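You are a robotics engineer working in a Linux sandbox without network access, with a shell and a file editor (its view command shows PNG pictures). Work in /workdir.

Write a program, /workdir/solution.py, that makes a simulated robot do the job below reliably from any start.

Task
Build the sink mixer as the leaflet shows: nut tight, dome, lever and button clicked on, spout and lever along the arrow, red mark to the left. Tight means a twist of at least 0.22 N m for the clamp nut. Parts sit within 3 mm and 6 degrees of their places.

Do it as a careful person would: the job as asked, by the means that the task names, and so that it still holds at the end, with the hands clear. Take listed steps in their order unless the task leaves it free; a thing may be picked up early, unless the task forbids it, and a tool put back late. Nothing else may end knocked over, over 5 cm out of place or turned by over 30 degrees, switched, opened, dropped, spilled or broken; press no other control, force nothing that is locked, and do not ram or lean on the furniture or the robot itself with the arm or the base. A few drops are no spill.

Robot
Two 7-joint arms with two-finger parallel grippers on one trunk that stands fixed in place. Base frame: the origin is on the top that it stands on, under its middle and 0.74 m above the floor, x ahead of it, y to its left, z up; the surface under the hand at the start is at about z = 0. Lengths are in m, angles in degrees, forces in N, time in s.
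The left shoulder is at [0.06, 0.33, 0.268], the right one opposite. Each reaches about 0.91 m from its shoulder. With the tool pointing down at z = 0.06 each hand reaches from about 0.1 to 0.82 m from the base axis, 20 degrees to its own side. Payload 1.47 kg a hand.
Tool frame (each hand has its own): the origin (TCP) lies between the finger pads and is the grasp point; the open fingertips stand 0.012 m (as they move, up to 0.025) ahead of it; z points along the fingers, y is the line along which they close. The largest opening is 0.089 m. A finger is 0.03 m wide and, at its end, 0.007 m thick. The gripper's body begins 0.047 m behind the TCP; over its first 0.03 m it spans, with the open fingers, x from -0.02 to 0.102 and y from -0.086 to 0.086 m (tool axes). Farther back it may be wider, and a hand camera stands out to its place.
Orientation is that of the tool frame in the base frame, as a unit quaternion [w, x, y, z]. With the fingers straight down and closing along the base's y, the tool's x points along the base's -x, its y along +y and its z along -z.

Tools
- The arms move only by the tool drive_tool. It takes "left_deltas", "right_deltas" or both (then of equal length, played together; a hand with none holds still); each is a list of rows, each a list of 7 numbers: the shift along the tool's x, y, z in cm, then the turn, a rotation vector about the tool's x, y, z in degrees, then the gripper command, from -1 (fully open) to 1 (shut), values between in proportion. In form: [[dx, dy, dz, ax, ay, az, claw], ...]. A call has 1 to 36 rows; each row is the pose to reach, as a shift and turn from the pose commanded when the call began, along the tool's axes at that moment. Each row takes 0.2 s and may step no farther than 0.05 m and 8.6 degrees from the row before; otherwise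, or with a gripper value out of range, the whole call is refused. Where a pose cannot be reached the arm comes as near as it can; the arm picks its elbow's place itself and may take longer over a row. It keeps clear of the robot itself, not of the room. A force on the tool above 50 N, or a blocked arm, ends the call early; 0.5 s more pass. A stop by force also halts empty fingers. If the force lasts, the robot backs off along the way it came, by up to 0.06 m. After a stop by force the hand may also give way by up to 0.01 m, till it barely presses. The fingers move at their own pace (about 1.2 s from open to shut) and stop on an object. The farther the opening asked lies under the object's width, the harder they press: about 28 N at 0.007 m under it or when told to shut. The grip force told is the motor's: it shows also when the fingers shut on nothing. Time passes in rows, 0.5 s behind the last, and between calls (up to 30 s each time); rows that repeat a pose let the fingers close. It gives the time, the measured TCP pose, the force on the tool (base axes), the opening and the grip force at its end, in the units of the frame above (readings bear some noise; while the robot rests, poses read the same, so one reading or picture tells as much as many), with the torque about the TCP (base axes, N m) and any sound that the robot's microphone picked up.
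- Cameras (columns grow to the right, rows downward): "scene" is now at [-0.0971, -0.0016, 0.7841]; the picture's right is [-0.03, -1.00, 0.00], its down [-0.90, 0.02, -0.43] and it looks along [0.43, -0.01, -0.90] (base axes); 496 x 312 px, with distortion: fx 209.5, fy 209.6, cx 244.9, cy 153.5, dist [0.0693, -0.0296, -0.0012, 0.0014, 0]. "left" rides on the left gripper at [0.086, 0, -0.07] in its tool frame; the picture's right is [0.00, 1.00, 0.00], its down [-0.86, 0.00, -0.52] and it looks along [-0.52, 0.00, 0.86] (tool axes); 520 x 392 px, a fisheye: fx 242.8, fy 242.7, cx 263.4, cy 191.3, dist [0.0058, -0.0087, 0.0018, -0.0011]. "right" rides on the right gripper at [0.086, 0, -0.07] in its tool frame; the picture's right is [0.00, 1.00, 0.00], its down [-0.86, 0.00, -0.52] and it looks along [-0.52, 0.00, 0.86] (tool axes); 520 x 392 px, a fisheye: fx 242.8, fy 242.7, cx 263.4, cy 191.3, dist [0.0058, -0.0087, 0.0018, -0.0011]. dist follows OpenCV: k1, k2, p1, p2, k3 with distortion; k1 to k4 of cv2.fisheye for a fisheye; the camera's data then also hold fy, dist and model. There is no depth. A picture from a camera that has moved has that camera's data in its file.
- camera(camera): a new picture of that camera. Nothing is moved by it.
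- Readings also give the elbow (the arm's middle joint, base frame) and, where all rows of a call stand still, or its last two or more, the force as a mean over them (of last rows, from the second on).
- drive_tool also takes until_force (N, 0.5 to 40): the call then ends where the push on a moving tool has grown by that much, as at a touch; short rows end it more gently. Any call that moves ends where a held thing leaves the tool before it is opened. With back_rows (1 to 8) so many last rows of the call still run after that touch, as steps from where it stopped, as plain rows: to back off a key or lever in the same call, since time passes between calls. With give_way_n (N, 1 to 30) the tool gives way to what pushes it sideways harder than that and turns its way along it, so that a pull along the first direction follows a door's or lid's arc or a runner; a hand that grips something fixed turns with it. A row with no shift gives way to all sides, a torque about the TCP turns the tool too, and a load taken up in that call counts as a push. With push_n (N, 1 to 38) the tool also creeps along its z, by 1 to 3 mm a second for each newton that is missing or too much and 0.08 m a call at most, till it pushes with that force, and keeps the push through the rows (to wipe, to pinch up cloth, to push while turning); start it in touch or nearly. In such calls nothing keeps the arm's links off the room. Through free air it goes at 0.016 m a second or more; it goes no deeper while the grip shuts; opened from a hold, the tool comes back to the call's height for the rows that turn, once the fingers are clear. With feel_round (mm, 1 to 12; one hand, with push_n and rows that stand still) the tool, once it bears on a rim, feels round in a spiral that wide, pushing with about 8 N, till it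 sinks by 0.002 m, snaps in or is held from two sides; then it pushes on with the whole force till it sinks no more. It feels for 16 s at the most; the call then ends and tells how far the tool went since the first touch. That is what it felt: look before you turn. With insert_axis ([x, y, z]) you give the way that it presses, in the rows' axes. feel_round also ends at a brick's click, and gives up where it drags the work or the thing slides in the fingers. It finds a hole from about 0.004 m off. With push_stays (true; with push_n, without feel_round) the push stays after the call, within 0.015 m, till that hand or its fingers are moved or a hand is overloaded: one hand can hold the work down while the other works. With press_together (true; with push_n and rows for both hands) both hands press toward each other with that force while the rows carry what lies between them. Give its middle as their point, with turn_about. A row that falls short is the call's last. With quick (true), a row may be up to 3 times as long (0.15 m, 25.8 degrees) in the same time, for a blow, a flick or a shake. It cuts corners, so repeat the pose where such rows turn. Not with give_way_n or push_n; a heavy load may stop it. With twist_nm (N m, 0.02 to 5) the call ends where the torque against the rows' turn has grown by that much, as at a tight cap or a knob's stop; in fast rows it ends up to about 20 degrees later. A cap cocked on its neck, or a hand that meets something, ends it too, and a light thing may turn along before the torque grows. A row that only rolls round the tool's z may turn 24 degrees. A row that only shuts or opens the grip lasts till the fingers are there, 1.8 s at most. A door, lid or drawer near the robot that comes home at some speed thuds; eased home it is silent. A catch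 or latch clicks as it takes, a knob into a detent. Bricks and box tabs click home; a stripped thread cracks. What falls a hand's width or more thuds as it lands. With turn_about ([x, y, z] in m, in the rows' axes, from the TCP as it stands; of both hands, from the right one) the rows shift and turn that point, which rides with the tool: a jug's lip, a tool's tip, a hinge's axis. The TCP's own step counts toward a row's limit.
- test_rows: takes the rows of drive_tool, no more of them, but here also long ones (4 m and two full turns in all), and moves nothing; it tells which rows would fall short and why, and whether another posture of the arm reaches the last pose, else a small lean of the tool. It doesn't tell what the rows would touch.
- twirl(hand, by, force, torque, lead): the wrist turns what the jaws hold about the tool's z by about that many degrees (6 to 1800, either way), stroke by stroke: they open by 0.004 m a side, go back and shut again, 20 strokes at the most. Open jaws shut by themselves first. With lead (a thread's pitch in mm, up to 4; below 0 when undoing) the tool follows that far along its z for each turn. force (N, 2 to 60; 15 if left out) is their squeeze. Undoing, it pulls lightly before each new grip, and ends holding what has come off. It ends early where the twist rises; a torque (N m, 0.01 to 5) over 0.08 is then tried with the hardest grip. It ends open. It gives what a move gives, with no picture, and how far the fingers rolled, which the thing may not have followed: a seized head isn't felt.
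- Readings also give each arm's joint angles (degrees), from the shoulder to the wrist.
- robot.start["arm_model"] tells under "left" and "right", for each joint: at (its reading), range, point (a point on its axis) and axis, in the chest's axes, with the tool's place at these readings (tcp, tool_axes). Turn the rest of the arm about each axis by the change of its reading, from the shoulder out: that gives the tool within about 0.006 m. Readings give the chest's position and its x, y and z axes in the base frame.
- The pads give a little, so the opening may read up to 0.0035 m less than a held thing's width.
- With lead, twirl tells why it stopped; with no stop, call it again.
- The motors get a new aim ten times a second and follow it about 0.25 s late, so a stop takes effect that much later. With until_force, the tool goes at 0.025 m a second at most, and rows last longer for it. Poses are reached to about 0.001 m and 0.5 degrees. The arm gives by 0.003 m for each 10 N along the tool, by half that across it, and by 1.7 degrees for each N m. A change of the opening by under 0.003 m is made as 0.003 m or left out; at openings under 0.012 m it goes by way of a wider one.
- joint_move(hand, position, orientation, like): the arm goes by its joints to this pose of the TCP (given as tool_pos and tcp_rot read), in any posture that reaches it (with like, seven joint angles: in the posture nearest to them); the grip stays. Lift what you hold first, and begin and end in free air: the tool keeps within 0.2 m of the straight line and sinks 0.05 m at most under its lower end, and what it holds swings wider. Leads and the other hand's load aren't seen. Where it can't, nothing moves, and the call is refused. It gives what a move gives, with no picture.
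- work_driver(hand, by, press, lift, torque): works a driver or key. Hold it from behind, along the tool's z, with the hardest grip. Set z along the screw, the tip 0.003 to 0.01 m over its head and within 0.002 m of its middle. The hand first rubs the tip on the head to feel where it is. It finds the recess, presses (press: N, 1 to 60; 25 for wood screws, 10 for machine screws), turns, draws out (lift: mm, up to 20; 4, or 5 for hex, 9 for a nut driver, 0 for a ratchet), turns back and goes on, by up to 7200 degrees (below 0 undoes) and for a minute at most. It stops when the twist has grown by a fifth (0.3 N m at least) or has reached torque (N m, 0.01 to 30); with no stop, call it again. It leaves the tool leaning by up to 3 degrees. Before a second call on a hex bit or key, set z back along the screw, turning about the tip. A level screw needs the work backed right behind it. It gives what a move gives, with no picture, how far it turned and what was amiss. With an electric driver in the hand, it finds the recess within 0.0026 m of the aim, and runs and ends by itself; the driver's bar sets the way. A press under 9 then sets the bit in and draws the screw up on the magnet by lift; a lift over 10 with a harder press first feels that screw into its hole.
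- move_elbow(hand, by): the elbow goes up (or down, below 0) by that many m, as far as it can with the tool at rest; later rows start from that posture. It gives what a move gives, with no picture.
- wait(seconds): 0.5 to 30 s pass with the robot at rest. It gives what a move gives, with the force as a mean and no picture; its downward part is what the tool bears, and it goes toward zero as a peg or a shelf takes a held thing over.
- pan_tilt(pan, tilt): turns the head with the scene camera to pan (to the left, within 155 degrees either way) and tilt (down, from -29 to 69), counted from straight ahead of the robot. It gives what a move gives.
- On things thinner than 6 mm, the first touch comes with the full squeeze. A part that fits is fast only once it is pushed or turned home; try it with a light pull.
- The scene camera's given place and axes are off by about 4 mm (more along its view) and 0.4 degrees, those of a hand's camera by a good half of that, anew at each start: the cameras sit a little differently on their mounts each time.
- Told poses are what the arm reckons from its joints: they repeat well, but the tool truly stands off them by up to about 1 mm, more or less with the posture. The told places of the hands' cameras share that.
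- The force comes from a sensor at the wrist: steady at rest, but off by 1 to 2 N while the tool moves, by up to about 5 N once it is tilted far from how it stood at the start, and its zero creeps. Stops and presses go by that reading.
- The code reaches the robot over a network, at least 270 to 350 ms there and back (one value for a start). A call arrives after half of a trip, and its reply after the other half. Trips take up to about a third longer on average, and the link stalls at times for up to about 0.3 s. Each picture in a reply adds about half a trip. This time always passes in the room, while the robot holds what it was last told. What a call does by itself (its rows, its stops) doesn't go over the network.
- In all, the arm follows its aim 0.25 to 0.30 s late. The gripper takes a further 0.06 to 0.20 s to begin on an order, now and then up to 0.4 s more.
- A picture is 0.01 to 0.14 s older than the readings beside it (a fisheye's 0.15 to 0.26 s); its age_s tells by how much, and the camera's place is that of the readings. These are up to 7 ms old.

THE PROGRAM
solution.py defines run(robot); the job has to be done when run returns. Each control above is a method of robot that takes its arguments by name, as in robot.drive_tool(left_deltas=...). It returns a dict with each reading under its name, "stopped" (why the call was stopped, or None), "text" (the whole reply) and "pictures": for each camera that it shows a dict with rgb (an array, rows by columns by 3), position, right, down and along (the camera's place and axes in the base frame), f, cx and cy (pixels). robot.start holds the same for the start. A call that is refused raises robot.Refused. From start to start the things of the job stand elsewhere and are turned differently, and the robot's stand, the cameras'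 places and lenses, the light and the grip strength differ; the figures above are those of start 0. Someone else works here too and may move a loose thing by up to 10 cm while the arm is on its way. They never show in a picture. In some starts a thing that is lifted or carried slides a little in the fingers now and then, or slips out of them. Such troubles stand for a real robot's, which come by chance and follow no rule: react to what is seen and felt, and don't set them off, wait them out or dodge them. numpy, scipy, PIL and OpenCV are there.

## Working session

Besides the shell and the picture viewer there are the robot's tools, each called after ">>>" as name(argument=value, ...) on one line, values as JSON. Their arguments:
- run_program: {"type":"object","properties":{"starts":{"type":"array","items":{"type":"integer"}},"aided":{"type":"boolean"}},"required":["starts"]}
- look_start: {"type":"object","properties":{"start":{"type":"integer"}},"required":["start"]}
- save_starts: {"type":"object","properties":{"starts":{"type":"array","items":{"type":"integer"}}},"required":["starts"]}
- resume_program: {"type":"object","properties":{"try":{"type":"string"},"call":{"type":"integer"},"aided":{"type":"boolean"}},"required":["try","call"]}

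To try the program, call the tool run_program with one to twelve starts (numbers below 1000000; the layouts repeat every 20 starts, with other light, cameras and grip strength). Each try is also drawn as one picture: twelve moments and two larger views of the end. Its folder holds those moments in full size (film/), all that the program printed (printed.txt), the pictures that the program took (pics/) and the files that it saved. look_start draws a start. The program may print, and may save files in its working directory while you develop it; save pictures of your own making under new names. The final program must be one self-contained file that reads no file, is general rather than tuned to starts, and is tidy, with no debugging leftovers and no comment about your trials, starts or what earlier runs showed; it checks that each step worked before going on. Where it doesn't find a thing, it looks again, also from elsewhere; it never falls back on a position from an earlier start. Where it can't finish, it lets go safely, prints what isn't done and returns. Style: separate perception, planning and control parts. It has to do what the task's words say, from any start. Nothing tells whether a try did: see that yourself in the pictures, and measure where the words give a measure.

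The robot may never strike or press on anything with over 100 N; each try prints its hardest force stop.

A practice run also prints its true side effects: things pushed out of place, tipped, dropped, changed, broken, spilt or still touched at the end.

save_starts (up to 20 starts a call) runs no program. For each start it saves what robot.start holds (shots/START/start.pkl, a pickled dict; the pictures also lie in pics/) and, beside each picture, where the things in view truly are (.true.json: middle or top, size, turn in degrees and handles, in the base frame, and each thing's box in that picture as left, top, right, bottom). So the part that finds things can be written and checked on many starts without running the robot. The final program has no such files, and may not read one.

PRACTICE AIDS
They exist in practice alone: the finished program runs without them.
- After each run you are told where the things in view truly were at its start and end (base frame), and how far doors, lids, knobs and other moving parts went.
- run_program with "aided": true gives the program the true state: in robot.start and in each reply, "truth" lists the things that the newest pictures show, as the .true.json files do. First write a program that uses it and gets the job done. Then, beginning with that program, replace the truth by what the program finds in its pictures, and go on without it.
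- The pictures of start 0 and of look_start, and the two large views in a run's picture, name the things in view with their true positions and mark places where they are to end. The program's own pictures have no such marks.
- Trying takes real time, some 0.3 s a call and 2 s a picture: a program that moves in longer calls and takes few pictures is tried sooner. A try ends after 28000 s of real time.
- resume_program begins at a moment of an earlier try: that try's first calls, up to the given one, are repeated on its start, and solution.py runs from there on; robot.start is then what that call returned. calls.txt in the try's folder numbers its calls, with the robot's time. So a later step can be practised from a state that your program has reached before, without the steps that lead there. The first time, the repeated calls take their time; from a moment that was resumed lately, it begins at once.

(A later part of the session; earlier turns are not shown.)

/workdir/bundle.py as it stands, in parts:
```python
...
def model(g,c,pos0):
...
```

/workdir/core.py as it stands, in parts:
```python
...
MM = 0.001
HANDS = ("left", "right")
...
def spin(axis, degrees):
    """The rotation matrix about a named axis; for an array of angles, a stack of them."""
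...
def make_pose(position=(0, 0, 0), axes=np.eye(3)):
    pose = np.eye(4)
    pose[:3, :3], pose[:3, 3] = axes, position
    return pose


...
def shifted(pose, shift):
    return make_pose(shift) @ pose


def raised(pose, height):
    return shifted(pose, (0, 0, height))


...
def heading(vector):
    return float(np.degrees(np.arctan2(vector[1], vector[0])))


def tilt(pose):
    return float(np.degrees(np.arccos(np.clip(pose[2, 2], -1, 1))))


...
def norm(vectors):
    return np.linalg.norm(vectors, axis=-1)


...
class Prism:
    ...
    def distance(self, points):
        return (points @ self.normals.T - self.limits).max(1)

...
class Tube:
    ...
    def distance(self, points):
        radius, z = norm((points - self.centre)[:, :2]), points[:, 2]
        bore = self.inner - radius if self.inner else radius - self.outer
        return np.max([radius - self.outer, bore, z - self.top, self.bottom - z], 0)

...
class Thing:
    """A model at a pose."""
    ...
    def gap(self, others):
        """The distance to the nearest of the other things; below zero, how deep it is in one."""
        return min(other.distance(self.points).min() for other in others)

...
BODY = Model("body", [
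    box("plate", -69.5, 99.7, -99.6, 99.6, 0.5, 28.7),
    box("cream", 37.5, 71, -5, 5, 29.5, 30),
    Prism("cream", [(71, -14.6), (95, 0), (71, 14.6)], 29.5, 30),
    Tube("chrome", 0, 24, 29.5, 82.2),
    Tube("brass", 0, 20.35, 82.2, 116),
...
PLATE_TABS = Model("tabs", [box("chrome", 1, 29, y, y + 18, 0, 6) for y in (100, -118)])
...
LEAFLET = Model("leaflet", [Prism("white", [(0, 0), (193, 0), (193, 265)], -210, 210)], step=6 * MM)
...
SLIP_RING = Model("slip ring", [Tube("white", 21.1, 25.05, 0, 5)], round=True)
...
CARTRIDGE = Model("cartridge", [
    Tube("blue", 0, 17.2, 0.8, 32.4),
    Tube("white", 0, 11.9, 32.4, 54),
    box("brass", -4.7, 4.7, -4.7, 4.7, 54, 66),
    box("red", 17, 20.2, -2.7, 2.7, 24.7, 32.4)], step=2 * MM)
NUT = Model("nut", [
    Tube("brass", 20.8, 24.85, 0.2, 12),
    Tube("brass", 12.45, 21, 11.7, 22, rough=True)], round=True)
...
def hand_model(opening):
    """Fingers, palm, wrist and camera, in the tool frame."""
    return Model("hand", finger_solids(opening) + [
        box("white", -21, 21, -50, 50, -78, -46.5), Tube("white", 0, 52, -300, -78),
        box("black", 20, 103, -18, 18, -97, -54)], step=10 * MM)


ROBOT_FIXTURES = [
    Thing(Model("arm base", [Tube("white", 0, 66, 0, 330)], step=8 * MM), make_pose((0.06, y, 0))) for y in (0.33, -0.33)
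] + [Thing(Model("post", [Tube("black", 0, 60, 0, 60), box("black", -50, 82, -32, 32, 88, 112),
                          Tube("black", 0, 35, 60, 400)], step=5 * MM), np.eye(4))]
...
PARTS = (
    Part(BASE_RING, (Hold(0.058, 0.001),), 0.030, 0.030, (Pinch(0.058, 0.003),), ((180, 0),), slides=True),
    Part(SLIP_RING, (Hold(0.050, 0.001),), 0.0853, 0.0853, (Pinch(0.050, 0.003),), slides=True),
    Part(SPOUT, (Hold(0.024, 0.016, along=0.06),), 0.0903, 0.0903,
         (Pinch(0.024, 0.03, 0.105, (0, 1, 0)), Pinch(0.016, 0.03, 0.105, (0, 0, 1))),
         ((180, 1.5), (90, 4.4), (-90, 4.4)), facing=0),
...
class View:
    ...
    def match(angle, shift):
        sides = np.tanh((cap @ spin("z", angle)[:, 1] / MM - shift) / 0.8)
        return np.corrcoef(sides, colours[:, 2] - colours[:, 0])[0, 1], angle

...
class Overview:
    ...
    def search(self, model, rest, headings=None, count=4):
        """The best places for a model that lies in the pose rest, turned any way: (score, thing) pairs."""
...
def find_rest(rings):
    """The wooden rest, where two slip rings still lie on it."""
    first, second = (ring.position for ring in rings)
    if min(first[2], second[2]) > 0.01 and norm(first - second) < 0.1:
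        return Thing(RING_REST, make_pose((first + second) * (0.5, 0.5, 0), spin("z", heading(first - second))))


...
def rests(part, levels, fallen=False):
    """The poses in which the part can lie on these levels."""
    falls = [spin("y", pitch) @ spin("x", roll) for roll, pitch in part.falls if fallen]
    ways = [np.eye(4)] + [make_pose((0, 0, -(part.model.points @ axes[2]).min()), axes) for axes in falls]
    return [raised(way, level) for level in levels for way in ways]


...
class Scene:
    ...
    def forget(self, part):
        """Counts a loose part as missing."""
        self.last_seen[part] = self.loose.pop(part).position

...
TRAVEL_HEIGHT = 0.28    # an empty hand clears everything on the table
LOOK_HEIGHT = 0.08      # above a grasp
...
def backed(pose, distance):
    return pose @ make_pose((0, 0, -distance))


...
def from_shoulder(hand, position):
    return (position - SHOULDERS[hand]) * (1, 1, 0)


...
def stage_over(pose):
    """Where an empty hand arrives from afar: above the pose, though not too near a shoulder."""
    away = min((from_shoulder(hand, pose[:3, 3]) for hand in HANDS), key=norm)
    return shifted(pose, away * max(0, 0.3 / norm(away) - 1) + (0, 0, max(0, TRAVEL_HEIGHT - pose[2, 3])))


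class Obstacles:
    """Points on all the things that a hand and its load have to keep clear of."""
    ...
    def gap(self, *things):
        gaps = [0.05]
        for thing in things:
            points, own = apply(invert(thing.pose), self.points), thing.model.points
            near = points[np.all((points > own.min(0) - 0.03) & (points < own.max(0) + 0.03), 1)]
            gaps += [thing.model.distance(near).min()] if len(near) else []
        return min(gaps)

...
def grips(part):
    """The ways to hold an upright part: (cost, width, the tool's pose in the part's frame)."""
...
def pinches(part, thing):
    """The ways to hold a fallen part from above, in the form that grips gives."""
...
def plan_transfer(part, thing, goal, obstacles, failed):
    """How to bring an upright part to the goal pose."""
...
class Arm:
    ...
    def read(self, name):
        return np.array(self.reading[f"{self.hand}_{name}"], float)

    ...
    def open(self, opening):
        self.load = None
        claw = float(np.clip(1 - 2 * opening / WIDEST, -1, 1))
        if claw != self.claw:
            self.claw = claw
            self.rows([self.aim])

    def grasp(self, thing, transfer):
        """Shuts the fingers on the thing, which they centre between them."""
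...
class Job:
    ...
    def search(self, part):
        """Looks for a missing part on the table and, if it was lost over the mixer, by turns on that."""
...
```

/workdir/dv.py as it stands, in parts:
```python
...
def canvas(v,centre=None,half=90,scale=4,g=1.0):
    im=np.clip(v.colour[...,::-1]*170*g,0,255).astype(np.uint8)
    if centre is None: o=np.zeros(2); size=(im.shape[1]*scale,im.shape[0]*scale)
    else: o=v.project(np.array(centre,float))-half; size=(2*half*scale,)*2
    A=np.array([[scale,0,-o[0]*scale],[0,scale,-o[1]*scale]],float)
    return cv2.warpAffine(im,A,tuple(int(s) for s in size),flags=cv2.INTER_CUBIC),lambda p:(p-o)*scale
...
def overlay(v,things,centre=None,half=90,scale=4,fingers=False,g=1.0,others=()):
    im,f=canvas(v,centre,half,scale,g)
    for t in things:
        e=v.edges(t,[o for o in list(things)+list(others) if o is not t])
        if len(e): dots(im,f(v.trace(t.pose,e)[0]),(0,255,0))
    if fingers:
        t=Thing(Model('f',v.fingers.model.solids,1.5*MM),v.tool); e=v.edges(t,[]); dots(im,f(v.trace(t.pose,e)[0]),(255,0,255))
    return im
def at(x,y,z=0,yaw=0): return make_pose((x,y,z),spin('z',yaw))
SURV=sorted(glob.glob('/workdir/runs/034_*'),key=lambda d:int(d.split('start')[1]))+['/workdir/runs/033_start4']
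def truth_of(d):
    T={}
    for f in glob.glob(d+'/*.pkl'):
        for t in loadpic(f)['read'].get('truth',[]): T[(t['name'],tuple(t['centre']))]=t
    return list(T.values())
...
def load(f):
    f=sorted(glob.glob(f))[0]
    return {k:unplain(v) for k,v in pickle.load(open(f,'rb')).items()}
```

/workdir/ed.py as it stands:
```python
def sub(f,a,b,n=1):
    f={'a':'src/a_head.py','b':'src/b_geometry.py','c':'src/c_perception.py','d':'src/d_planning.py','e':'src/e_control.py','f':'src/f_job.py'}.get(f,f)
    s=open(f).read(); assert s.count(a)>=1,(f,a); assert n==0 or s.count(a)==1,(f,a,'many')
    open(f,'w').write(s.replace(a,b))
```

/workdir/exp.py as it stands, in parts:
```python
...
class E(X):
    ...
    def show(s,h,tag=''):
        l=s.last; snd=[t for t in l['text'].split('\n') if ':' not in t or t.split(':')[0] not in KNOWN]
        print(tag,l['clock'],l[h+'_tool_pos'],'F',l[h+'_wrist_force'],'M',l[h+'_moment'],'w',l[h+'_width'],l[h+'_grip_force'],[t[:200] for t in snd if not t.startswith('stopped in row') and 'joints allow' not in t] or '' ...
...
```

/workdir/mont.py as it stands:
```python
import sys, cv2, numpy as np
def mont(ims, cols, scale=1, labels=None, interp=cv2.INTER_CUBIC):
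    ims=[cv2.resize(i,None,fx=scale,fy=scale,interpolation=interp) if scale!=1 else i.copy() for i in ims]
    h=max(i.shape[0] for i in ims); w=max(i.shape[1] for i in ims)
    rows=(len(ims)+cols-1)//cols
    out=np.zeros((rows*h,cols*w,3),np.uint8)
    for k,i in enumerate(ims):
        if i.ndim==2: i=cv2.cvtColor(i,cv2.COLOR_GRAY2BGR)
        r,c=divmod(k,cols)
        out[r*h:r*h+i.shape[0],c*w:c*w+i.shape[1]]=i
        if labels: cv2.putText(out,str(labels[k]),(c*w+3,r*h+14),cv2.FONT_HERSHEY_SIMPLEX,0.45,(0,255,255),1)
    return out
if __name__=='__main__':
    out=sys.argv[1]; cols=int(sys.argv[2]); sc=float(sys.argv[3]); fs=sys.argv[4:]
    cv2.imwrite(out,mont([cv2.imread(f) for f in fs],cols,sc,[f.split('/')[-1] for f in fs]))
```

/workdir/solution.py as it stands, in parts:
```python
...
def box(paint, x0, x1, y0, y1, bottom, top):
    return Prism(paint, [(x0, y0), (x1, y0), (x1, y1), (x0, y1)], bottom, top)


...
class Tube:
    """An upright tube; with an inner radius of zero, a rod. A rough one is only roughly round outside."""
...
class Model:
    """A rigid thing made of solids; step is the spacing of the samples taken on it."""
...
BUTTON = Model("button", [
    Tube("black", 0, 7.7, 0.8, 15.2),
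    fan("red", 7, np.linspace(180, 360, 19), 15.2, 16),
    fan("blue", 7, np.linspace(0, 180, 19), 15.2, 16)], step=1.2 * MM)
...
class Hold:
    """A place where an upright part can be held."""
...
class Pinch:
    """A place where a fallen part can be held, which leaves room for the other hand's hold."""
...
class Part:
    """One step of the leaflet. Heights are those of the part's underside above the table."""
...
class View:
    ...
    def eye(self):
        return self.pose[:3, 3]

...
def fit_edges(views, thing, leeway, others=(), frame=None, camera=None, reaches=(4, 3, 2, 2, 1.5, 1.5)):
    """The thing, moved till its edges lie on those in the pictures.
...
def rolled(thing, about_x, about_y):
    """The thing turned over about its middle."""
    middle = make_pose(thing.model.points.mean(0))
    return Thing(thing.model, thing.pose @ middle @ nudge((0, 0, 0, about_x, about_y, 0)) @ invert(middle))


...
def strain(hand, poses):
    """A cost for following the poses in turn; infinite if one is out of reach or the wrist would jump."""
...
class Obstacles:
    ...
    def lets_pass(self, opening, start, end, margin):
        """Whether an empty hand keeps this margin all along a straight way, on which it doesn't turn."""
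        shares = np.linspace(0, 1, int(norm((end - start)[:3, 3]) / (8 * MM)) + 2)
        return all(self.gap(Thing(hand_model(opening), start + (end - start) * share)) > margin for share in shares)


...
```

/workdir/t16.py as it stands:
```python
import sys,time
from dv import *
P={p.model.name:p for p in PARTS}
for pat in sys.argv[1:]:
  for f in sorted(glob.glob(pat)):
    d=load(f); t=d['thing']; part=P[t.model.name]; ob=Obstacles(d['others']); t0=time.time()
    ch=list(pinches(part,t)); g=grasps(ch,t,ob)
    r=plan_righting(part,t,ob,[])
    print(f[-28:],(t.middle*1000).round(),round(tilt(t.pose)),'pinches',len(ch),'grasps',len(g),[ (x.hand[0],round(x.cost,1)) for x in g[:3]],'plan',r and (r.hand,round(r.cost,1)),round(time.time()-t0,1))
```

```bash
cd /workdir && python3 - <<'E'
import glob,re
for f in sorted(glob.glob('runs/04[5-9]*/log.txt')+glob.glob('runs/05*/log.txt')):
    L=open(f).read().split('\n')
    for i,l in enumerate(L):
        if 'TROUBLE' in l and 'slipped out' in l:
            mv=[(j,x) for j,x in enumerate(L) if re.match(r'   [lr] (drive|joint)',x)]
            b=[x for j,x in mv if j<i][-2:]; a=[x for j,x in mv if j>i and x[3]==b[-1][3]][:1]
            w=lambda x: re.search(r' w (\S+)',x)[1]; z=lambda x: re.search(r'\[(.*?)\]',x)[1].split()[2]
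            print(f[5:17],l[12:-27],'w',[w(x) for x in b+a],'z',[z(x) for x in b], b[-1][5:10], 'left the tool' in b[-1], 'thud' in b[-1], 'until' in b[-1])
E
```

```text
049_start321 button w ['0.016', '0.0', '0.0'] z ['34.6', '199.5'] drive True True False
050_start214 slip ring w ['0.0488', '0.026', '0.0888'] z ['172.3', '174.2'] drive True False False
050_start214 button w ['0.016', '0.0', '0.0'] z ['33.9', '170.3'] drive True True False
051_start518 spout w ['0.0239', '0.0', '0.0888'] z ['78.4', '94.8'] drive True True False
051_start518 cartridge w ['0.0349', '0.0', '0.0'] z ['280.3', '311.6'] joint True True False
051_start518 cartridge w ['0.0239', '0.0', '0.0888'] z ['62.1', '109.2'] drive True False False
052_start500 cartridge w ['0.0344', '0.0', '0.0'] z ['99.9', '272.2'] drive True True False
052_start529 lever w ['0.044', '0.0117', '0.0889'] z ['28.8', '92.1'] drive True False False
052_start529 button w ['0.0161', '0.0', '0.0'] z ['32.', '87.2'] drive True False False
052_start534 base ring w ['0.0575', '0.0259', '0.0888'] z ['25.5', '90.4'] drive True False False
053_start603 slip ring w ['0.0493', '0.0323', '0.0'] z ['42.', '117.3'] drive True False False
053_start606 base ring w ['0.0571', '0.0012', '0.0'] z ['26.4', '80.2'] drive True False False
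053_start606 nut w ['0.0499', '0.0191', '0.0'] z ['30.3', '55.1'] drive True False False
053_start614 lever w ['0.044', '0.0216', '0.0'] z ['28.8', '56.4'] drive True False False
055_start633 base ring w ['0.0577', '0.0239', '0.0'] z ['25.4', '80.1'] drive True False False
056_start715 slip ring w ['0.0498', '0.0445', '0.0403'] z ['175.7', '163.8'] drive False False True
056_start715 button w ['0.03', '0.0', '0.0'] z ['319.6', '279.7'] joint False False False
```

```bash
cd /workdir && sed -n '898,904p;921,927p' runs/056_start715/log.txt | cut -c1-130; python3 - <<'E'
from dv import *
ims=[]
for f in ('066','068','069','077','079'):
    d=load(f'runs/056_start715/{f}_look_button.pkl'); v=d['view']; t=d['thing']
    print(f,t.middle*1000,tilt(t.pose))
    ims.append(canvas(v,t.middle,28,4)[0]); ims.append(overlay(v,[t],t.middle,28,4))
cv2.imwrite('v/show.png',mont(ims[::2]+ims[1::2],5,1))
E
```

```text
cand button 0.65 0.1 [252.19 -18.97  16.  ] 79.4
again button 0.77 0.77
closely button [ 0.58 -0.3   0.    0.    0.   -0.02]
   l drive 1477.5 [218.9  -1.2  37.9] e [ 0.34  0.02 -0.43] w 0.0346 F [0.4 0.4 0.2] {'until_force': 5} ['stops so far: 8, the har
   l drive 1479.4 [218.9  -3.   40.5] e [ 0.34 -1.78  2.17] w 0.0 F [0.1 0.1 4.4]  ['stops so far: 8, the hardest at 63 N']
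   l drive 1481.5 [218.8  -2.8  40.6] e [ 0.24 -1.58  2.27] w 0.0338 F [ 0.5  0.6 -0.2]  ['stops so far: 8, the hardest at 63 N']
TROUBLE the fingers did not shut on the button
cand button 0.74 0.21 [237.97  -8.78  16.  ] 79.4
again button 0.81 0
closely button [-0.02 -0.2   0.    0.    0.   -0.  ]
   r drive 1517.8 [219.6   7.1  38.2] e [-0.07  0.17 -0.13] w 0.0346 F [-0.5  0.5  0.1] {'until_force': 5} ['stops so far: 8, the 
   r drive 1519.5 [219.5   7.8  39.7] e [-0.17  0.87  1.37] w 0.0 F [-0.9  1.   2.8]  ['stops so far: 8, the hardest at 63 N']
   r drive 1521.2 [219.7   6.9  38.3] e [ 0.03 -0.03 -0.03] w 0.0338 F [-0.7  1.7  1.3]  ['stops so far: 8, the hardest at 63 N']
TROUBLE the fingers did not shut on the button
066 [223.1    3.44   6.74] 179.99999879258172
068 [224.33   2.37   6.74] 179.99999879258172
069 [236.3   12.48   6.74] 179.99999879258172
077 [234.5   14.3    6.74] 180.0
079 [202.91 -80.93   6.74] 180.0
```

View /workdir/v/show.png

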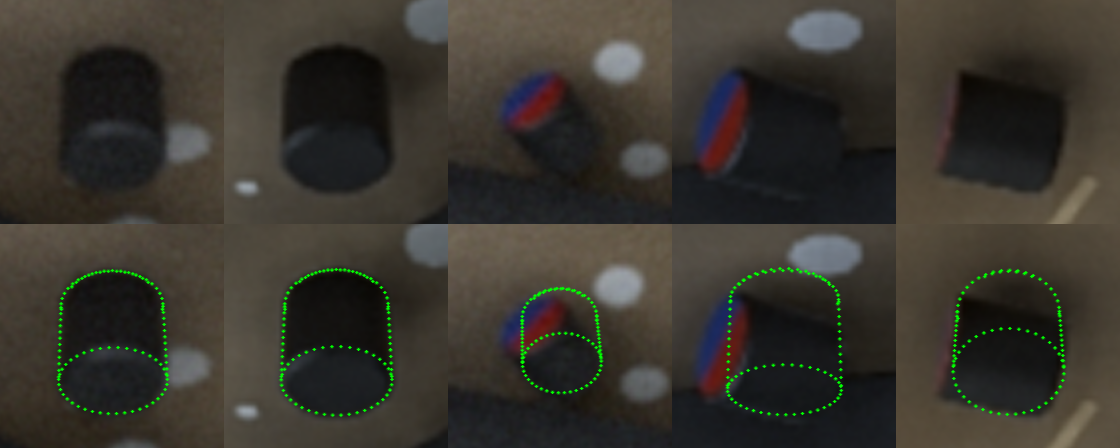

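```bash
cd /workdir && python3 - <<'E'
from dv import *
import collections
for part in PARTS[:3]+PARTS[4:]:
    for rest in rests(part,(0.05,),fallen=True):
        th=Thing(part.model,rest); it=Obstacles([th]); up=tilt(rest)<45
        for name,ch in (('grips',grips(part)),)*up+(('pinch',pinches(part,th)),):
            c=collections.defaultdict(lambda:[0,0])
            for cost,w,g in ch:
                pose=th.pose@g
                if pose[2,2]>-0.5 or it.gap(Thing(hand_model(w+0.004),pose))<0.5*MM: continue
                lean=round(np.degrees(np.arccos(min(1,-pose[2,2])))/5)*5
                c[lean][0]+=int(it.gap(Thing(hand_model(w-0.006),pose))<=-1.5*MM)
                c[lean][1]+=int(it.gap(Thing(hand_model(w-0.006),backed(pose,0.002)))<=-1.5*MM)
            print(part.model.name,round(tilt(rest)),name,{k:tuple(v) for k,v in sorted(c.items())},flush=True)
E
```

```text
base ring 0 grips {0: (24, 24), 15: (48, 48), 25: (24, 24), 30: (24, 24), 45: (24, 24)}
base ring 0 pinch {0: (96, 96), 15: (192, 192), 25: (96, 96), 30: (96, 96), 45: (96, 96)}
base ring 180 pinch {0: (96, 96), 15: (192, 192), 25: (96, 96), 30: (96, 96), 45: (96, 96)}
slip ring 0 grips {0: (24, 24), 15: (48, 48), 25: (24, 24), 30: (24, 21), 45: (24, 22)}
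slip ring 0 pinch {0: (96, 96), 15: (192, 192), 25: (96, 96), 30: (96, 96), 45: (96, 96)}
spout 0 grips {0: (2, 2), 15: (4, 4), 25: (2, 2), 30: (2, 2), 45: (2, 2)}
spout 0 pinch {0: (8, 8), 15: (16, 16), 25: (8, 8), 30: (6, 6), 45: (4, 4)}
spout 178 pinch {0: (8, 8), 15: (16, 16), 25: (8, 8), 30: (4, 4), 45: (4, 4)}
spout 90 pinch {0: (8, 8), 15: (16, 16), 25: (8, 8), 30: (4, 4), 45: (4, 4)}
spout 90 pinch {0: (8, 8), 15: (16, 16), 25: (8, 8), 30: (4, 4), 45: (4, 4)}
cartridge 0 grips {0: (24, 24), 15: (48, 48), 25: (24, 24), 30: (24, 24), 45: (24, 24)}
cartridge 0 pinch {0: (72, 72), 15: (144, 144), 25: (72, 72), 30: (72, 72), 45: (80, 80)}
cartridge 90 pinch {0: (8, 8), 15: (16, 16), 25: (8, 8), 30: (8, 8), 45: (8, 8)}
nut 0 grips {0: (24, 24), 15: (48, 48), 25: (24, 24), 30: (24, 24), 45: (24, 24)}
nut 0 pinch {0: (96, 96), 15: (192, 192), 25: (96, 96), 30: (96, 96), 45: (96, 96)}
nut 180 pinch {0: (96, 96), 15: (192, 192), 25: (96, 96), 30: (96, 96), 45: (96, 96)}
nut 90 pinch {0: (8, 8), 15: (16, 16), 25: (8, 8), 30: (8, 8), 45: (8, 8)}
dome 0 grips {0: (24, 24), 15: (48, 48), 25: (24, 24), 30: (24, 24), 45: (24, 24)}
dome 0 pinch {0: (96, 96), 15: (192, 192), 25: (96, 96), 30: (96, 96), 45: (96, 96)}
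dome 180 pinch {0: (96, 96), 15: (192, 192), 25: (96, 96), 30: (96, 96), 45: (96, 96)}
lever 0 grips {0: (12, 12), 15: (28, 28), 25: (12, 12), 30: (12, 12), 45: (9, 9)}
lever 0 pinch {0: (8, 8), 15: (16, 16), 25: (8, 8), 30: (8, 8), 45: (8, 8)}
lever 180 pinch {0: (8, 8), 15: (16, 16), 25: (8, 8), 30: (8, 8), 45: (4, 4)}
lever 90 pinch {0: (8, 8), 15: (16, 16), 25: (8, 8), 30: (8, 8), 45: (4, 4)}
lever 90 pinch {0: (8, 8), 15: (16, 16), 25: (8, 8), 30: (8, 8), 45: (4, 4)}
button 0 grips {0: (48, 48), 15: (96, 96), 25: (48, 48), 30: (48, 48), 45: (48, 31)}
button 0 pinch {0: (288, 288), 15: (576, 576), 25: (288, 288), 30: (288, 288), 45: (288, 288)}
button 180 pinch {0: (144, 120), 15: (310, 262), 25: (167, 140), 30: (167, 143), 45: (178, 146)}
button 90 pinch {0: (24, 24), 15: (48, 46), 25: (23, 22), 30: (22, 20), 45: (20, 19)}
```

```bash
cd /workdir && python3 - <<'E'
from ed import sub
sub('d','''        if itself.gap(closed) < 0.5 * MM or itself.gap(Thing(hand_model(width - 0.006), pose)) > -1.5 * MM:
''','''        squeezing = Thing(hand_model(width - 0.006), backed(pose, 1.5 * MM))
        if itself.gap(closed) < 0.5 * MM or itself.gap(squeezing) > -1.5 * MM:
''')
sub('f','''        self.arm.grasp(thing, transfer)
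        self.failed.pop()
        del self.scene.loose[part]
''','''        self.scene.forget(part)
        self.arm.grasp(thing, transfer)
        self.failed.pop()
''')
sub('f','ATTEMPTS = 10 ','ATTEMPTS = 14 ')
sub('c','''        """Counts a loose part as missing."""''','''        """No longer counts on a loose part to lie where it was seen."""''')
E
python3 build.py; timeout 280 python3 t16.py 2>&1 | tail -22 | cut -c1-200
```

```text
(no output)
```

```bash
cd /workdir && timeout 550 python3 t_plan.py
```

```text
 0 |base l y150 l25 t0 c9 |slip l y-90 l-0 t0 c3 |spou l y-0 l-0 t87 c4 |slip l y-90 l-0 t0 c3 |cart r y180 l-0 t80 c6 |nut r y-120 l-0 t0 c4 |dome r y-15 l25 t0 c7 |leve r y-0 l-0 t16 c3 |butt r y-30 l-0 t-108 c5 24s
 1 |base r y15 l-0 t0 c4 |slip l y-90 l15 t45 c8 |spou l y-0 l-0 t-81 c4 |slip l y-90 l-0 t0 c3 |cart l y180 l-0 t-171 c6 |nut r y60 l15 t0 c8 |dome r y-120 l-0 t0 c5 |leve r y-0 l-0 t-75 c4 |butt r y-30 l-0 t93 c3 30s
 2 |base r y-120 l-0 t0 c4 |slip l y-90 l-0 t0 c4 |spou l y-0 l-0 t-155 c5 |slip l y-90 l-0 t0 c7 |cart l y180 l-0 t3 c7 |nut r y-45 l-0 t0 c3 |dome l y-0 l-0 t0 c3 |leve r y-0 l-0 t10 c4 |butt r y-30 l-0 t-95 c6 32s
 3 |base l y-105 l25 t0 c12 |slip l y-90 l-0 t0 c5 |spou r y-0 l-0 t90 c5 |slip l y-90 l-0 t0 c3 |cart l y-30 l-30 t-81 c37 |nut r y15 l25 t0 c11 |dome r y135 l-0 t0 c3 |leve r y-0 l-0 t-79 c4 |butt r y-15 l-0 t-150 c5 24s
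 5 |base l y105 l-0 t0 c3 |slip l y-75 l25 t0 c11 |spou l y-0 l-0 t72 c5 |slip l y-90 l15 t0 c8 |cart r y180 l-15 t1 c8 |nut r y-165 l15 t0 c7 |dome NONE |leve r y-0 l-0 t-164 c12 |butt r y180 l-0 t52 c3 27s
 6 |base l y135 l15 t0 c5 |slip l y-75 l15 t0 c8 |spou r y-0 l-0 t-98 c5 |slip l y-90 l-0 t90 c5 |cart r y-135 l25 t196 c20 |nut r y-75 l25 t0 c9 |dome l y135 l-0 t0 c4 |leve r y-0 l-0 t-111 c4 |butt r y30 l15 t20 c6 37s
 7 |base l y-60 l-0 t0 c3 |slip l y-75 l25 t0 c8 |spou l y-0 l-0 t-102 c4 |slip l y-90 l-0 t0 c3 |cart l y-105 l25 t54 c30 |nut r y15 l15 t0 c5 |dome r y-120 l15 t0 c6 |leve r y15 l-0 t-28 c5 |butt r y90 l15 t97 c7 31s
 9 |base r y-120 l-0 t0 c3 |slip l y-90 l-0 t0 c3 |spou l y-0 l-0 t19 c4 |slip r y90 l-0 t-45 c5 |cart l y-150 l-0 t-52 c7 |nut r y120 l25 t0 c7 |dome r y-75 l-0 t45 c3 |leve r y30 l-0 t169 c9 |butt r y-30 l-0 t-93 c5 25s
12 |base r y-120 l-0 t0 c2 |slip l y-90 l-0 t0 c3 |spou l y-0 l-0 t112 c4 |slip l y-90 l-0 t0 c3 |cart l y-165 l-0 t-154 c6 |nut r y-15 l15 t0 c6 |dome r y135 l-0 t0 c3 |leve r y-0 l-0 t90 c3 |butt r y-45 l15 t-93 c7 28s
13 |base l y180 l15 t45 c7 |slip l y90 l-0 t0 c3 |spou l y-0 l-0 t-99 c4 |slip l y-90 l-0 t0 c4 |cart NONE |nut r y135 l25 t0 c19 |dome r y-75 l-0 t0 c3 |leve l y30 l-0 t154 c9 |butt r y90 l15 t68 c7 24s
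16 |base l y-15 l-0 t0 c3 |slip l y-90 l-0 t0 c4 |spou l y-0 l-0 t-81 c4 |slip l y-90 l-0 t0 c2 |cart r y180 l-0 t108 c5 |nut r y-135 l15 t0 c6 |dome r y-75 l-0 t0 c4 |leve r y15 l-0 t150 c5 |butt r y-75 l-0 t34 c3 25s
19 |base l y-30 l-0 t0 c3 |slip l y45 l15 t0 c8 |spou l y-0 l-0 t-114 c5 |slip l y30 l25 t0 c11 |cart r y180 l-0 t255 c6 |nut r y165 l25 t0 c12 |dome r y150 l-0 t0 c2 |leve r y-0 l-0 t-99 c5 |butt r y180 l-0 t125 c4 24s
 4 |base r y-75 l25 t0 c8 |slip l y30 l15 t-45 c9 |spou l y-0 l-0 t-80 c5 |slip l y-30 l15 t0 c8 |cart l y180 l-0 t-208 c6 |nut r y-90 l25 t0 c9 |dome r y60 l25 t0 c8 |leve r y-0 l-0 t-121 c4 |butt r y165 l15 t172 c9 27s
```

```bash
cd /workdir; cat t16.py | head -30; cat > t24.py <<'E'
from dv import *
import core
BOD={3:(310,-50),13:(310,50),6:(310,-50)}
real=Obstacles.lets_pass
for d in SURV:
    n=int(d.split('start')[1])%20
    if n not in BOD: continue
    TT=truth_of(d); T=[t for t in map(true_thing,TT) if t]
    body=Thing(BODY,at(BOD[n][0]/1000,BOD[n][1]/1000,0,180))
    t=[t for t in TT if t['name']=='mixer leaflet'][0]; a=at(*t['centre'][:2],0,t['yaw']+90)
    leaf=Thing(LEAFLET,a@make_pose((-0.0965,0,0),spin('x',90)))
    fixed=[body,Thing(PLATE_TABS,body.pose),leaf,find_rest([t for t in T if t.model is SLIP_RING]),*ROBOT_FIXTURES]
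    for part in PARTS:
        th=[t for t in T if t.model is part.model][0]; T.remove(th)
        if (n,part.model) in ((3,CARTRIDGE),(6,CARTRIDGE),(13,NUT)):
            ob=Obstacles(T+fixed); goal=raised(body.pose,part.seat)
            for name,f in (('without',lambda *a:True),('with',real)):
                Obstacles.lets_pass=f
                p=plan_transfer(part,th,goal,ob,()); g=th.pose@p.grip; s,l=stage_over(g),raised(g,LOOK_HEIGHT)
                print(n,part.model.name,name,p.hand,round(p.cost,1),g[:3,3]*1000,s[:3,3]*1000,round(heading(-g[:3,0])))
                for A,B in ((s,l),(l,g)):
                    print('    ',[min((round(Thing(hand_model(p.opening),A+(B-A)*k).distance(o.points).min()*1000),o.model.name[:5]) for o in T+fixed) for k in np.linspace(0,1,7)])
        fixed.append(Thing(part.model,raised(body.pose,part.home)))
E
python3 t24.py
```

```text
import sys,time
from dv import *
P={p.model.name:p for p in PARTS}
for pat in sys.argv[1:]:
  for f in sorted(glob.glob(pat)):
    d=load(f); t=d['thing']; part=P[t.model.name]; ob=Obstacles(d['others']); t0=time.time()
    ch=list(pinches(part,t)); g=grasps(ch,t,ob)
    r=plan_righting(part,t,ob,[])
    print(f[-28:],(t.middle*1000).round(),round(tilt(t.pose)),'pinches',len(ch),'grasps',len(g),[ (x.hand[0],round(x.cost,1)) for x in g[:3]],'plan',r and (r.hand,round(r.cost,1)),round(time.time()-t0,1))
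3 cartridge without right 11.8 [112.23 -68.52  62.1 ] [118.77 -35.81 280.  ] 6
     [(-1, 'post'), (2, 'post'), (6, 'post'), (11, 'post'), (16, 'post'), (13, 'spout'), (11, 'post')]
     [(11, 'post'), (11, 'post'), (10, 'spout'), (8, 'post'), (7, 'spout'), (5, 'post'), (4, 'post')]
3 cartridge with left 37.2 [109.24 -72.21  66.24] [116.29 -35.33 280.  ] -129
     [(17, 'post'), (19, 'post'), (22, 'post'), (25, 'post'), (28, 'post'), (22, 'spout'), (6, 'spout')]
     [(6, 'spout'), (4, 'spout'), (5, 'spout'), (7, 'spout'), (8, 'post'), (3, 'post'), (3, 'post')]
6 cartridge without right 14.3 [  73.52 -163.78   65.13] [ 84.32 -30.99 280.  ] -91
     [(-10, 'post'), (-3, 'post'), (0, 'post'), (5, 'post'), (13, 'post'), (22, 'post'), (25, 'post')]
     [(25, 'post'), (25, 'post'), (25, 'post'), (22, 'post'), (19, 'post'), (15, 'post'), (12, 'post')]
6 cartridge with right 19.7 [  75.7  -160.4    66.09] [ 87.66 -31.28 280.  ] -151
     [(16, 'post'), (13, 'post'), (14, 'post'), (27, 'post'), (45, 'post'), (35, 'spout'), (23, 'spout')]
     [(23, 'spout'), (21, 'spout'), (18, 'spout'), (17, 'spout'), (14, 'spout'), (13, 'spout'), (13, 'spout')]
13 nut without right 10.0 [  71.97 -198.53   29.99] [ 87.21 -31.24 280.  ] -89
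     [(-10, 'post'), (-6, 'post'), (-6, 'post'), (-7, 'post'), (-5, 'post'), (-1, 'post'), (13, 'post')]
     [(13, 'post'), (13, 'post'), (13, 'post'), (13, 'post'), (13, 'post'), (13, 'post'), (13, 'post')]
13 nut with right 19.3 [  73.26 -199.24   29.99] [ 90.28 -31.53 280.  ] -149
     [(11, 'post'), (10, 'post'), (14, 'post'), (32, 'post'), (46, 'arm b'), (28, 'arm b'), (14, 'arm b')]
     [(14, 'arm b'), (14, 'arm b'), (14, 'arm b'), (14, 'arm b'), (14, 'arm b'), (14, 'arm b'), (14, 'arm b')]
```

```bash
cd /workdir && python3 - <<'E'
from ed import sub
sub('d','''    """Where an empty hand arrives from afar: above the pose, though not too near a shoulder."""
    away = min((from_shoulder(hand, pose[:3, 3]) for hand in HANDS), key=norm)
    return shifted(pose, away * max(0, 0.3 / norm(away) - 1) + (0, 0, max(0, TRAVEL_HEIGHT - pose[2, 3])))
''','''    """Where an empty hand arrives from afar: above the pose, though not too near a shoulder or the head's post."""
    away = min((from_shoulder(hand, pose[:3, 3]) for hand in HANDS), key=norm)
    place = pose[:3, 3] + away * max(0, 0.3 / norm(away) - 1)
    return make_pose(np.maximum(place, (0.16, -np.inf, TRAVEL_HEIGHT)), pose[:3, :3])
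''')
E
python3 build.py; python3 t24.py; timeout 300 python3 t16.py 'runs/056_start71[05]/*confirm_button*' 'runs/056_start701/*confirm_[nl]*' | cut -c1-190
```

```text
3 cartridge without right 11.8 [112.23 -68.52  62.1 ] [160.   -35.81 280.  ] 6
     [(21, 'post'), (18, 'post'), (17, 'post'), (17, 'post'), (18, 'post'), (13, 'spout'), (11, 'post')]
     [(11, 'post'), (11, 'post'), (10, 'spout'), (8, 'post'), (7, 'spout'), (5, 'post'), (4, 'post')]
3 cartridge with right 11.8 [112.23 -68.52  62.1 ] [160.   -35.81 280.  ] 6
     [(21, 'post'), (18, 'post'), (17, 'post'), (17, 'post'), (18, 'post'), (13, 'spout'), (11, 'post')]
     [(11, 'post'), (11, 'post'), (10, 'spout'), (8, 'post'), (7, 'spout'), (5, 'post'), (4, 'post')]
6 cartridge without right 14.3 [  73.52 -163.78   65.13] [160.   -30.99 280.  ] -91
     [(64, 'post'), (50, 'post'), (36, 'post'), (33, 'post'), (33, 'post'), (31, 'post'), (25, 'post')]
     [(25, 'post'), (25, 'post'), (25, 'post'), (22, 'post'), (19, 'post'), (15, 'post'), (12, 'post')]
6 cartridge with right 14.3 [  73.52 -163.78   65.13] [160.   -30.99 280.  ] -91
     [(64, 'post'), (50, 'post'), (36, 'post'), (33, 'post'), (33, 'post'), (31, 'post'), (25, 'post')]
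     [(25, 'post'), (25, 'post'), (25, 'post'), (22, 'post'), (19, 'post'), (15, 'post'), (12, 'post')]
13 nut without right 10.0 [  71.97 -198.53   29.99] [160.   -31.24 280.  ] -89
     [(51, 'post'), (35, 'post'), (25, 'post'), (29, 'post'), (17, 'post'), (9, 'post'), (13, 'post')]
     [(13, 'post'), (13, 'post'), (13, 'post'), (13, 'post'), (13, 'post'), (13, 'post'), (13, 'post')]
13 nut with right 10.0 [  71.97 -198.53   29.99] [160.   -31.24 280.  ] -89
     [(51, 'post'), (35, 'post'), (25, 'post'), (29, 'post'), (17, 'post'), (9, 'post'), (13, 'post')]
     [(13, 'post'), (13, 'post'), (13, 'post'), (13, 'post'), (13, 'post'), (13, 'post'), (13, 'post')]
rt710/094_confirm_button.pkl [ 287. -205.    7.] 180 pinches 1728 grasps 848 [('r', np.float64(-1.9)), ('r', np.float64(-1.9)), ('r', np.float64(-1.9))] plan ('right', np.float64(5.5)) 86.2
rt715/062_confirm_button.pkl [223.   3.   7.] 180 pinches 1728 grasps 0 [] plan None 19.6
rt715/064_confirm_button.pkl [223.   3.   7.] 180 pinches 1728 grasps 0 [] plan None 20.6
rt715/073_confirm_button.pkl [238.  11.   8.] 90 pinches 288 grasps 0 [] plan None 1.8
rt715/075_confirm_button.pkl [239.  11.   7.] 180 pinches 1728 grasps 12 [('l', np.float64(8.8)), ('r', np.float64(8.9)), ('l', np.float64(10.0))] plan None 21.4
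rt715/083_confirm_button.pkl [505. -28.   8.] 90 pinches 288 grasps 64 [('r', np.float64(0.7)), ('r', np.float64(0.7)), ('r', np.float64(0.8))] plan ('left', np.float64(9.5)) 11.6
start701/047_confirm_nut.pkl [ 379. -198.   12.] 180 pinches 576 grasps 792 [('r', np.float64(-1.4)), ('r', np.float64(-1.4)), ('r', np.float64(-1.4))] plan ('right', np.float64(0.2)) 13.3
art701/068_confirm_lever.pkl [ 480. -421.    9.] 179 pinches 48 grasps 4 [('r', np.float64(2.3)), ('r', np.float64(2.3)), ('l', np.float64(4.8))] plan ('right', np.float64(3.8)) 1.3
```

```bash
cd /workdir && python3 build.py final && wc -l solution.py && awk 'length>120{print FILENAME": "FNR": "length}' solution.py; grep -n -i "LOG\|SAVE\|PROBE\|truth\|pickle\|open(\"\|# dev\|start [0-9]\|trial\|earlier run" solution.py; python3 - <<'E'
import ast,re,collections
src=open('solution.py').read(); tree=ast.parse(src)
words=collections.Counter(re.findall(r'[A-Za-z_]\w*',src))
for n in ast.walk(tree):
    if isinstance(n,(ast.FunctionDef,ast.ClassDef)) and words[n.name]<2 and not n.name.startswith('__'): print('unused def',n.name)
    if isinstance(n,(ast.Import,ast.ImportFrom)):
        for a in n.names:
            if words[a.asname or a.name]<2: print('unused import',a.name)
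    if isinstance(n,ast.FunctionDef):
        st={x.id for x in ast.walk(n) if isinstance(x,ast.Name) and isinstance(x.ctx,ast.Store)}|{a.arg for a in n.args.args}
        ld={x.id for x in ast.walk(n) if isinstance(x,ast.Name) and isinstance(x.ctx,ast.Load)}
        for u in st-ld-{'_','self'}: print('unused local',n.name,u)
for n in tree.body:
    if isinstance(n,ast.Assign):
        for x in ast.walk(n.targets[0]):
            if isinstance(x,ast.Name) and words[x.id]<2: print('unused const',x.id)
attrs=collections.Counter((x.attr,type(x.ctx).__name__) for x in ast.walk(tree) if isinstance(x,ast.Attribute))
print('unread attrs',[a for (a,c) in attrs if c=='Store' and (a,'Load') not in attrs])
L=src.split('\n')
for i,l in enumerate(L):
    if l.startswith('# =====') and not L[i-1].startswith('#') and (L[i-1] or L[i-2] or not L[i-3]): print('blank lines before section',i+1)
E
```

```text
2011 solution.py
solution.py: 372: 121
solution.py: 798: 121
solution.py: 978: 121
solution.py: 1053: 121
solution.py: 1278: 121
451:    red, green, blue = np.moveaxis(np.log(colour + 0.03), -1, 0)
502:        now, then = (np.log(cv2.GaussianBlur(view.colour, (0, 0), 0.8) + 0.05) for view in (self, earlier))
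594:    colours = np.log(np.concatenate([lookup(view.colour, view.project(points)) for view in views])[seen] + 0.03)
unused local edges eye
unused local onward grasp
unread attrs []
```

```bash
cd /workdir && for n in 372 798 978 1053 1278; do sed -n "$((n-1)),$((n+1))p" solution.py; echo --; done
```

```text
ROBOT_FIXTURES = [
    Thing(Model("arm base", [Tube("white", 0, 66, 0, 330)], step=8 * MM), make_pose((0.06, y, 0))) for y in (0.33, -0.33)
] + [Thing(Model("post", [Tube("black", 0, 60, 0, 60), box("black", -50, 82, -32, 32, 88, 112),
--
    upright = make_pose(axes=spin("x", 90))
    fits = [fit_edges(views, Thing(LEAFLET, foot.pose @ upright), (15, 0, 15, 0, 3, 0), [body], reaches=(12, 8, 5, 3, 2))
            for _, foot in found]
--
        body = self.bodies[hand]
        return [body] + [Thing(part.model, body.pose @ pose) for part, pose in self.built.items() if part is not without]

--
        others = self.others(part, hand)
        guesses = [rolled(suspect, *turn) for turn in ((0, 0), (90, 0), (180, 0), (-90, 0), (0, 90), (0, 180), (0, -90))]
        guesses += guess_fallen(self.surroundings(views, suspect, 0.05, hand), part, suspect.position, others, 5)
--
        stage, look = stage_over(grasp), raised(grasp, LOOK_HEIGHT)
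        if (strain(transfer.hand, [stage, grasp]) < np.inf and obstacles.lets_pass(transfer.opening, stage, look, 5 * MM)
                and obstacles.lets_pass(transfer.opening, look, grasp, 2.5 * MM)):
--
```

```bash
cd /workdir && python3 - <<'E'
import glob,re,numpy as np,collections
D=collections.defaultdict(list)
for f in sorted(glob.glob('runs/05*/log.txt')+glob.glob('runs/049*/log.txt')):
    for l in open(f):
        m=re.match(r'seated ([a-z ]+) \[(.*?)\] \[(.*?)\] \[(.*?)\]',l)
        if m:
            s=np.array(m[2].split(),float); k=np.array(m[3].split(),float); b=np.array(m[4].split(),float)
            if s[0]>0.3 and np.allclose(k,b): D[m[1]].append(b)
        m=re.match(r'button (\S+) (\S+)',l)
for n,v in D.items():
    v=np.array(v); print(n,len(v),'z',np.percentile(v[:,2],[0,5,50,95,100]).round(1),'yaw',np.percentile(v[:,5],[0,5,50,95,100]).round(1))
E
```

```text
base ring 23 z [-0.3 -0.2  0.4  0.9  1. ] yaw [0. 0. 0. 0. 0.]
slip ring 46 z [-1.1 -0.7 -0.1  0.8  1. ] yaw [0. 0. 0. 0. 0.]
spout 23 z [0.1 0.1 0.6 0.9 0.9] yaw [-1.2 -1.1 -0.2  0.7  0.8]
cartridge 22 z [-0.8 -0.8 -0.4 -0.2 -0.1] yaw [-1.8 -1.5  0.2  1.   1.4]
nut 42 z [-1.8 -1.4 -0.6  0.3  0.3] yaw [0. 0. 0. 0. 0.]
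dome 40 z [-1.5 -1.4 -0.6  0.   0.1] yaw [ 0.  0. -0.  0.  0.]
lever 40 z [0.2 0.3 0.8 1.4 1.6] yaw [-1.7 -1.1  0.1  1.   1.1]
button 40 z [-0.4 -0.2  0.2  0.7  0.8] yaw [-1.9 -1.6  0.1  1.6  1.8]
```

```bash
cd /workdir && python3 - <<'E'
from ed import sub
sub('b','''ROBOT_FIXTURES = [
    Thing(Model("arm base", [Tube("white", 0, 66, 0, 330)], step=8 * MM), make_pose((0.06, y, 0))) for y in (0.33, -0.33)
] + [Thing(Model("post", [Tube("black", 0, 60, 0, 60), box("black", -50, 82, -32, 32, 88, 112),
                          Tube("black", 0, 35, 60, 400)], step=5 * MM), np.eye(4))]
''','''ARM_BASE = Model("arm base", [Tube("white", 0, 66, 0, 330)], step=8 * MM)
HEAD_POST = Model("post", [
    Tube("black", 0, 60, 0, 60),
    box("black", -50, 82, -32, 32, 88, 112),
    Tube("black", 0, 35, 60, 400)], step=5 * MM)
ROBOT_FIXTURES = [Thing(HEAD_POST, np.eye(4)), *(Thing(ARM_BASE, make_pose((0.06, y, 0))) for y in (0.33, -0.33))]
''')
sub('c','''    upright = make_pose(axes=spin("x", 90))
    fits = [fit_edges(views, Thing(LEAFLET, foot.pose @ upright), (15, 0, 15, 0, 3, 0), [body], reaches=(12, 8, 5, 3, 2))
            for _, foot in found]
''','''    guesses = [Thing(LEAFLET, foot.pose @ make_pose(axes=spin("x", 90))) for _, foot in found]
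    fits = [fit_edges(views, guess, (15, 0, 15, 0, 3, 0), [body], reaches=(12, 8, 5, 3, 2)) for guess in guesses]
''')
sub('c','''        body = self.bodies[hand]
        return [body] + [Thing(part.model, body.pose @ pose) for part, pose in self.built.items() if part is not without]
''','''        """The body and the parts on it, as one arm reckons them."""
        body = self.bodies[hand]
        parts = [Thing(part.model, body.pose @ pose) for part, pose in self.built.items() if part is not without]
        return [body, *parts]
''')
sub('c','''        guesses = [rolled(suspect, *turn) for turn in ((0, 0), (90, 0), (180, 0), (-90, 0), (0, 90), (0, 180), (0, -90))]
''','''        turns = (0, 0), (90, 0), (180, 0), (-90, 0), (0, 90), (0, 180), (0, -90)
        guesses = [rolled(suspect, *turn) for turn in turns]
''')
sub('d','''        stage, look = stage_over(grasp), raised(grasp, LOOK_HEIGHT)
        if (strain(transfer.hand, [stage, grasp]) < np.inf and obstacles.lets_pass(transfer.opening, stage, look, 5 * MM)
''','''        stage, look = stage_over(grasp), raised(grasp, LOOK_HEIGHT)
        if (strain(transfer.hand, [stage, grasp]) < np.inf
                and obstacles.lets_pass(transfer.opening, stage, look, 5 * MM)
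''')
sub('b','''    slides: bool = False ''','''    skew: float = 180       # how far from the arrow it may be turned when it is seated
    slides: bool = False ''')
sub('b','''    Part(CARTRIDGE, (Hold(0.0244, 0.037),), 0.116, 0.116, (Pinch(0.035, 0.009),), ((0, -90),), facing=180),
''','''    Part(CARTRIDGE, (Hold(0.0244, 0.037),), 0.116, 0.116, (Pinch(0.035, 0.009),), ((0, -90),), facing=180, skew=5),
''')
sub('b','''facing=0, press=0.026)''','''facing=0, skew=5, press=0.026)''')
sub('b','''((180, 0), (0, -90)), press=0.0))''','''((180, 0), (0, -90)), skew=3.5, press=0.0))''')
sub('f','''        if part.model is BUTTON and abs(heading(pose[:, 0])) > 3.5:
''','''        if abs(heading(pose[:, 0])) > part.skew:
''')
E
python3 build.py && python3 build.py final && awk 'length>120{print FILENAME": "FNR": "length}' solution.py; python3 -c "import solution; print([ (p.model.name,p.skew,p.slides,p.press) for p in solution.PARTS])"; cp solution.py old/sol058.py
```

```text
[('base ring', 180, True, None), ('slip ring', 180, True, None), ('spout', 180, False, None), ('slip ring', 180, True, None), ('cartridge', 5, False, None), ('nut', 180, False, None), ('dome', 180, False, 0.028), ('lever', 5, False, 0.026), ('button', 3.5, False, 0.0)]
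```

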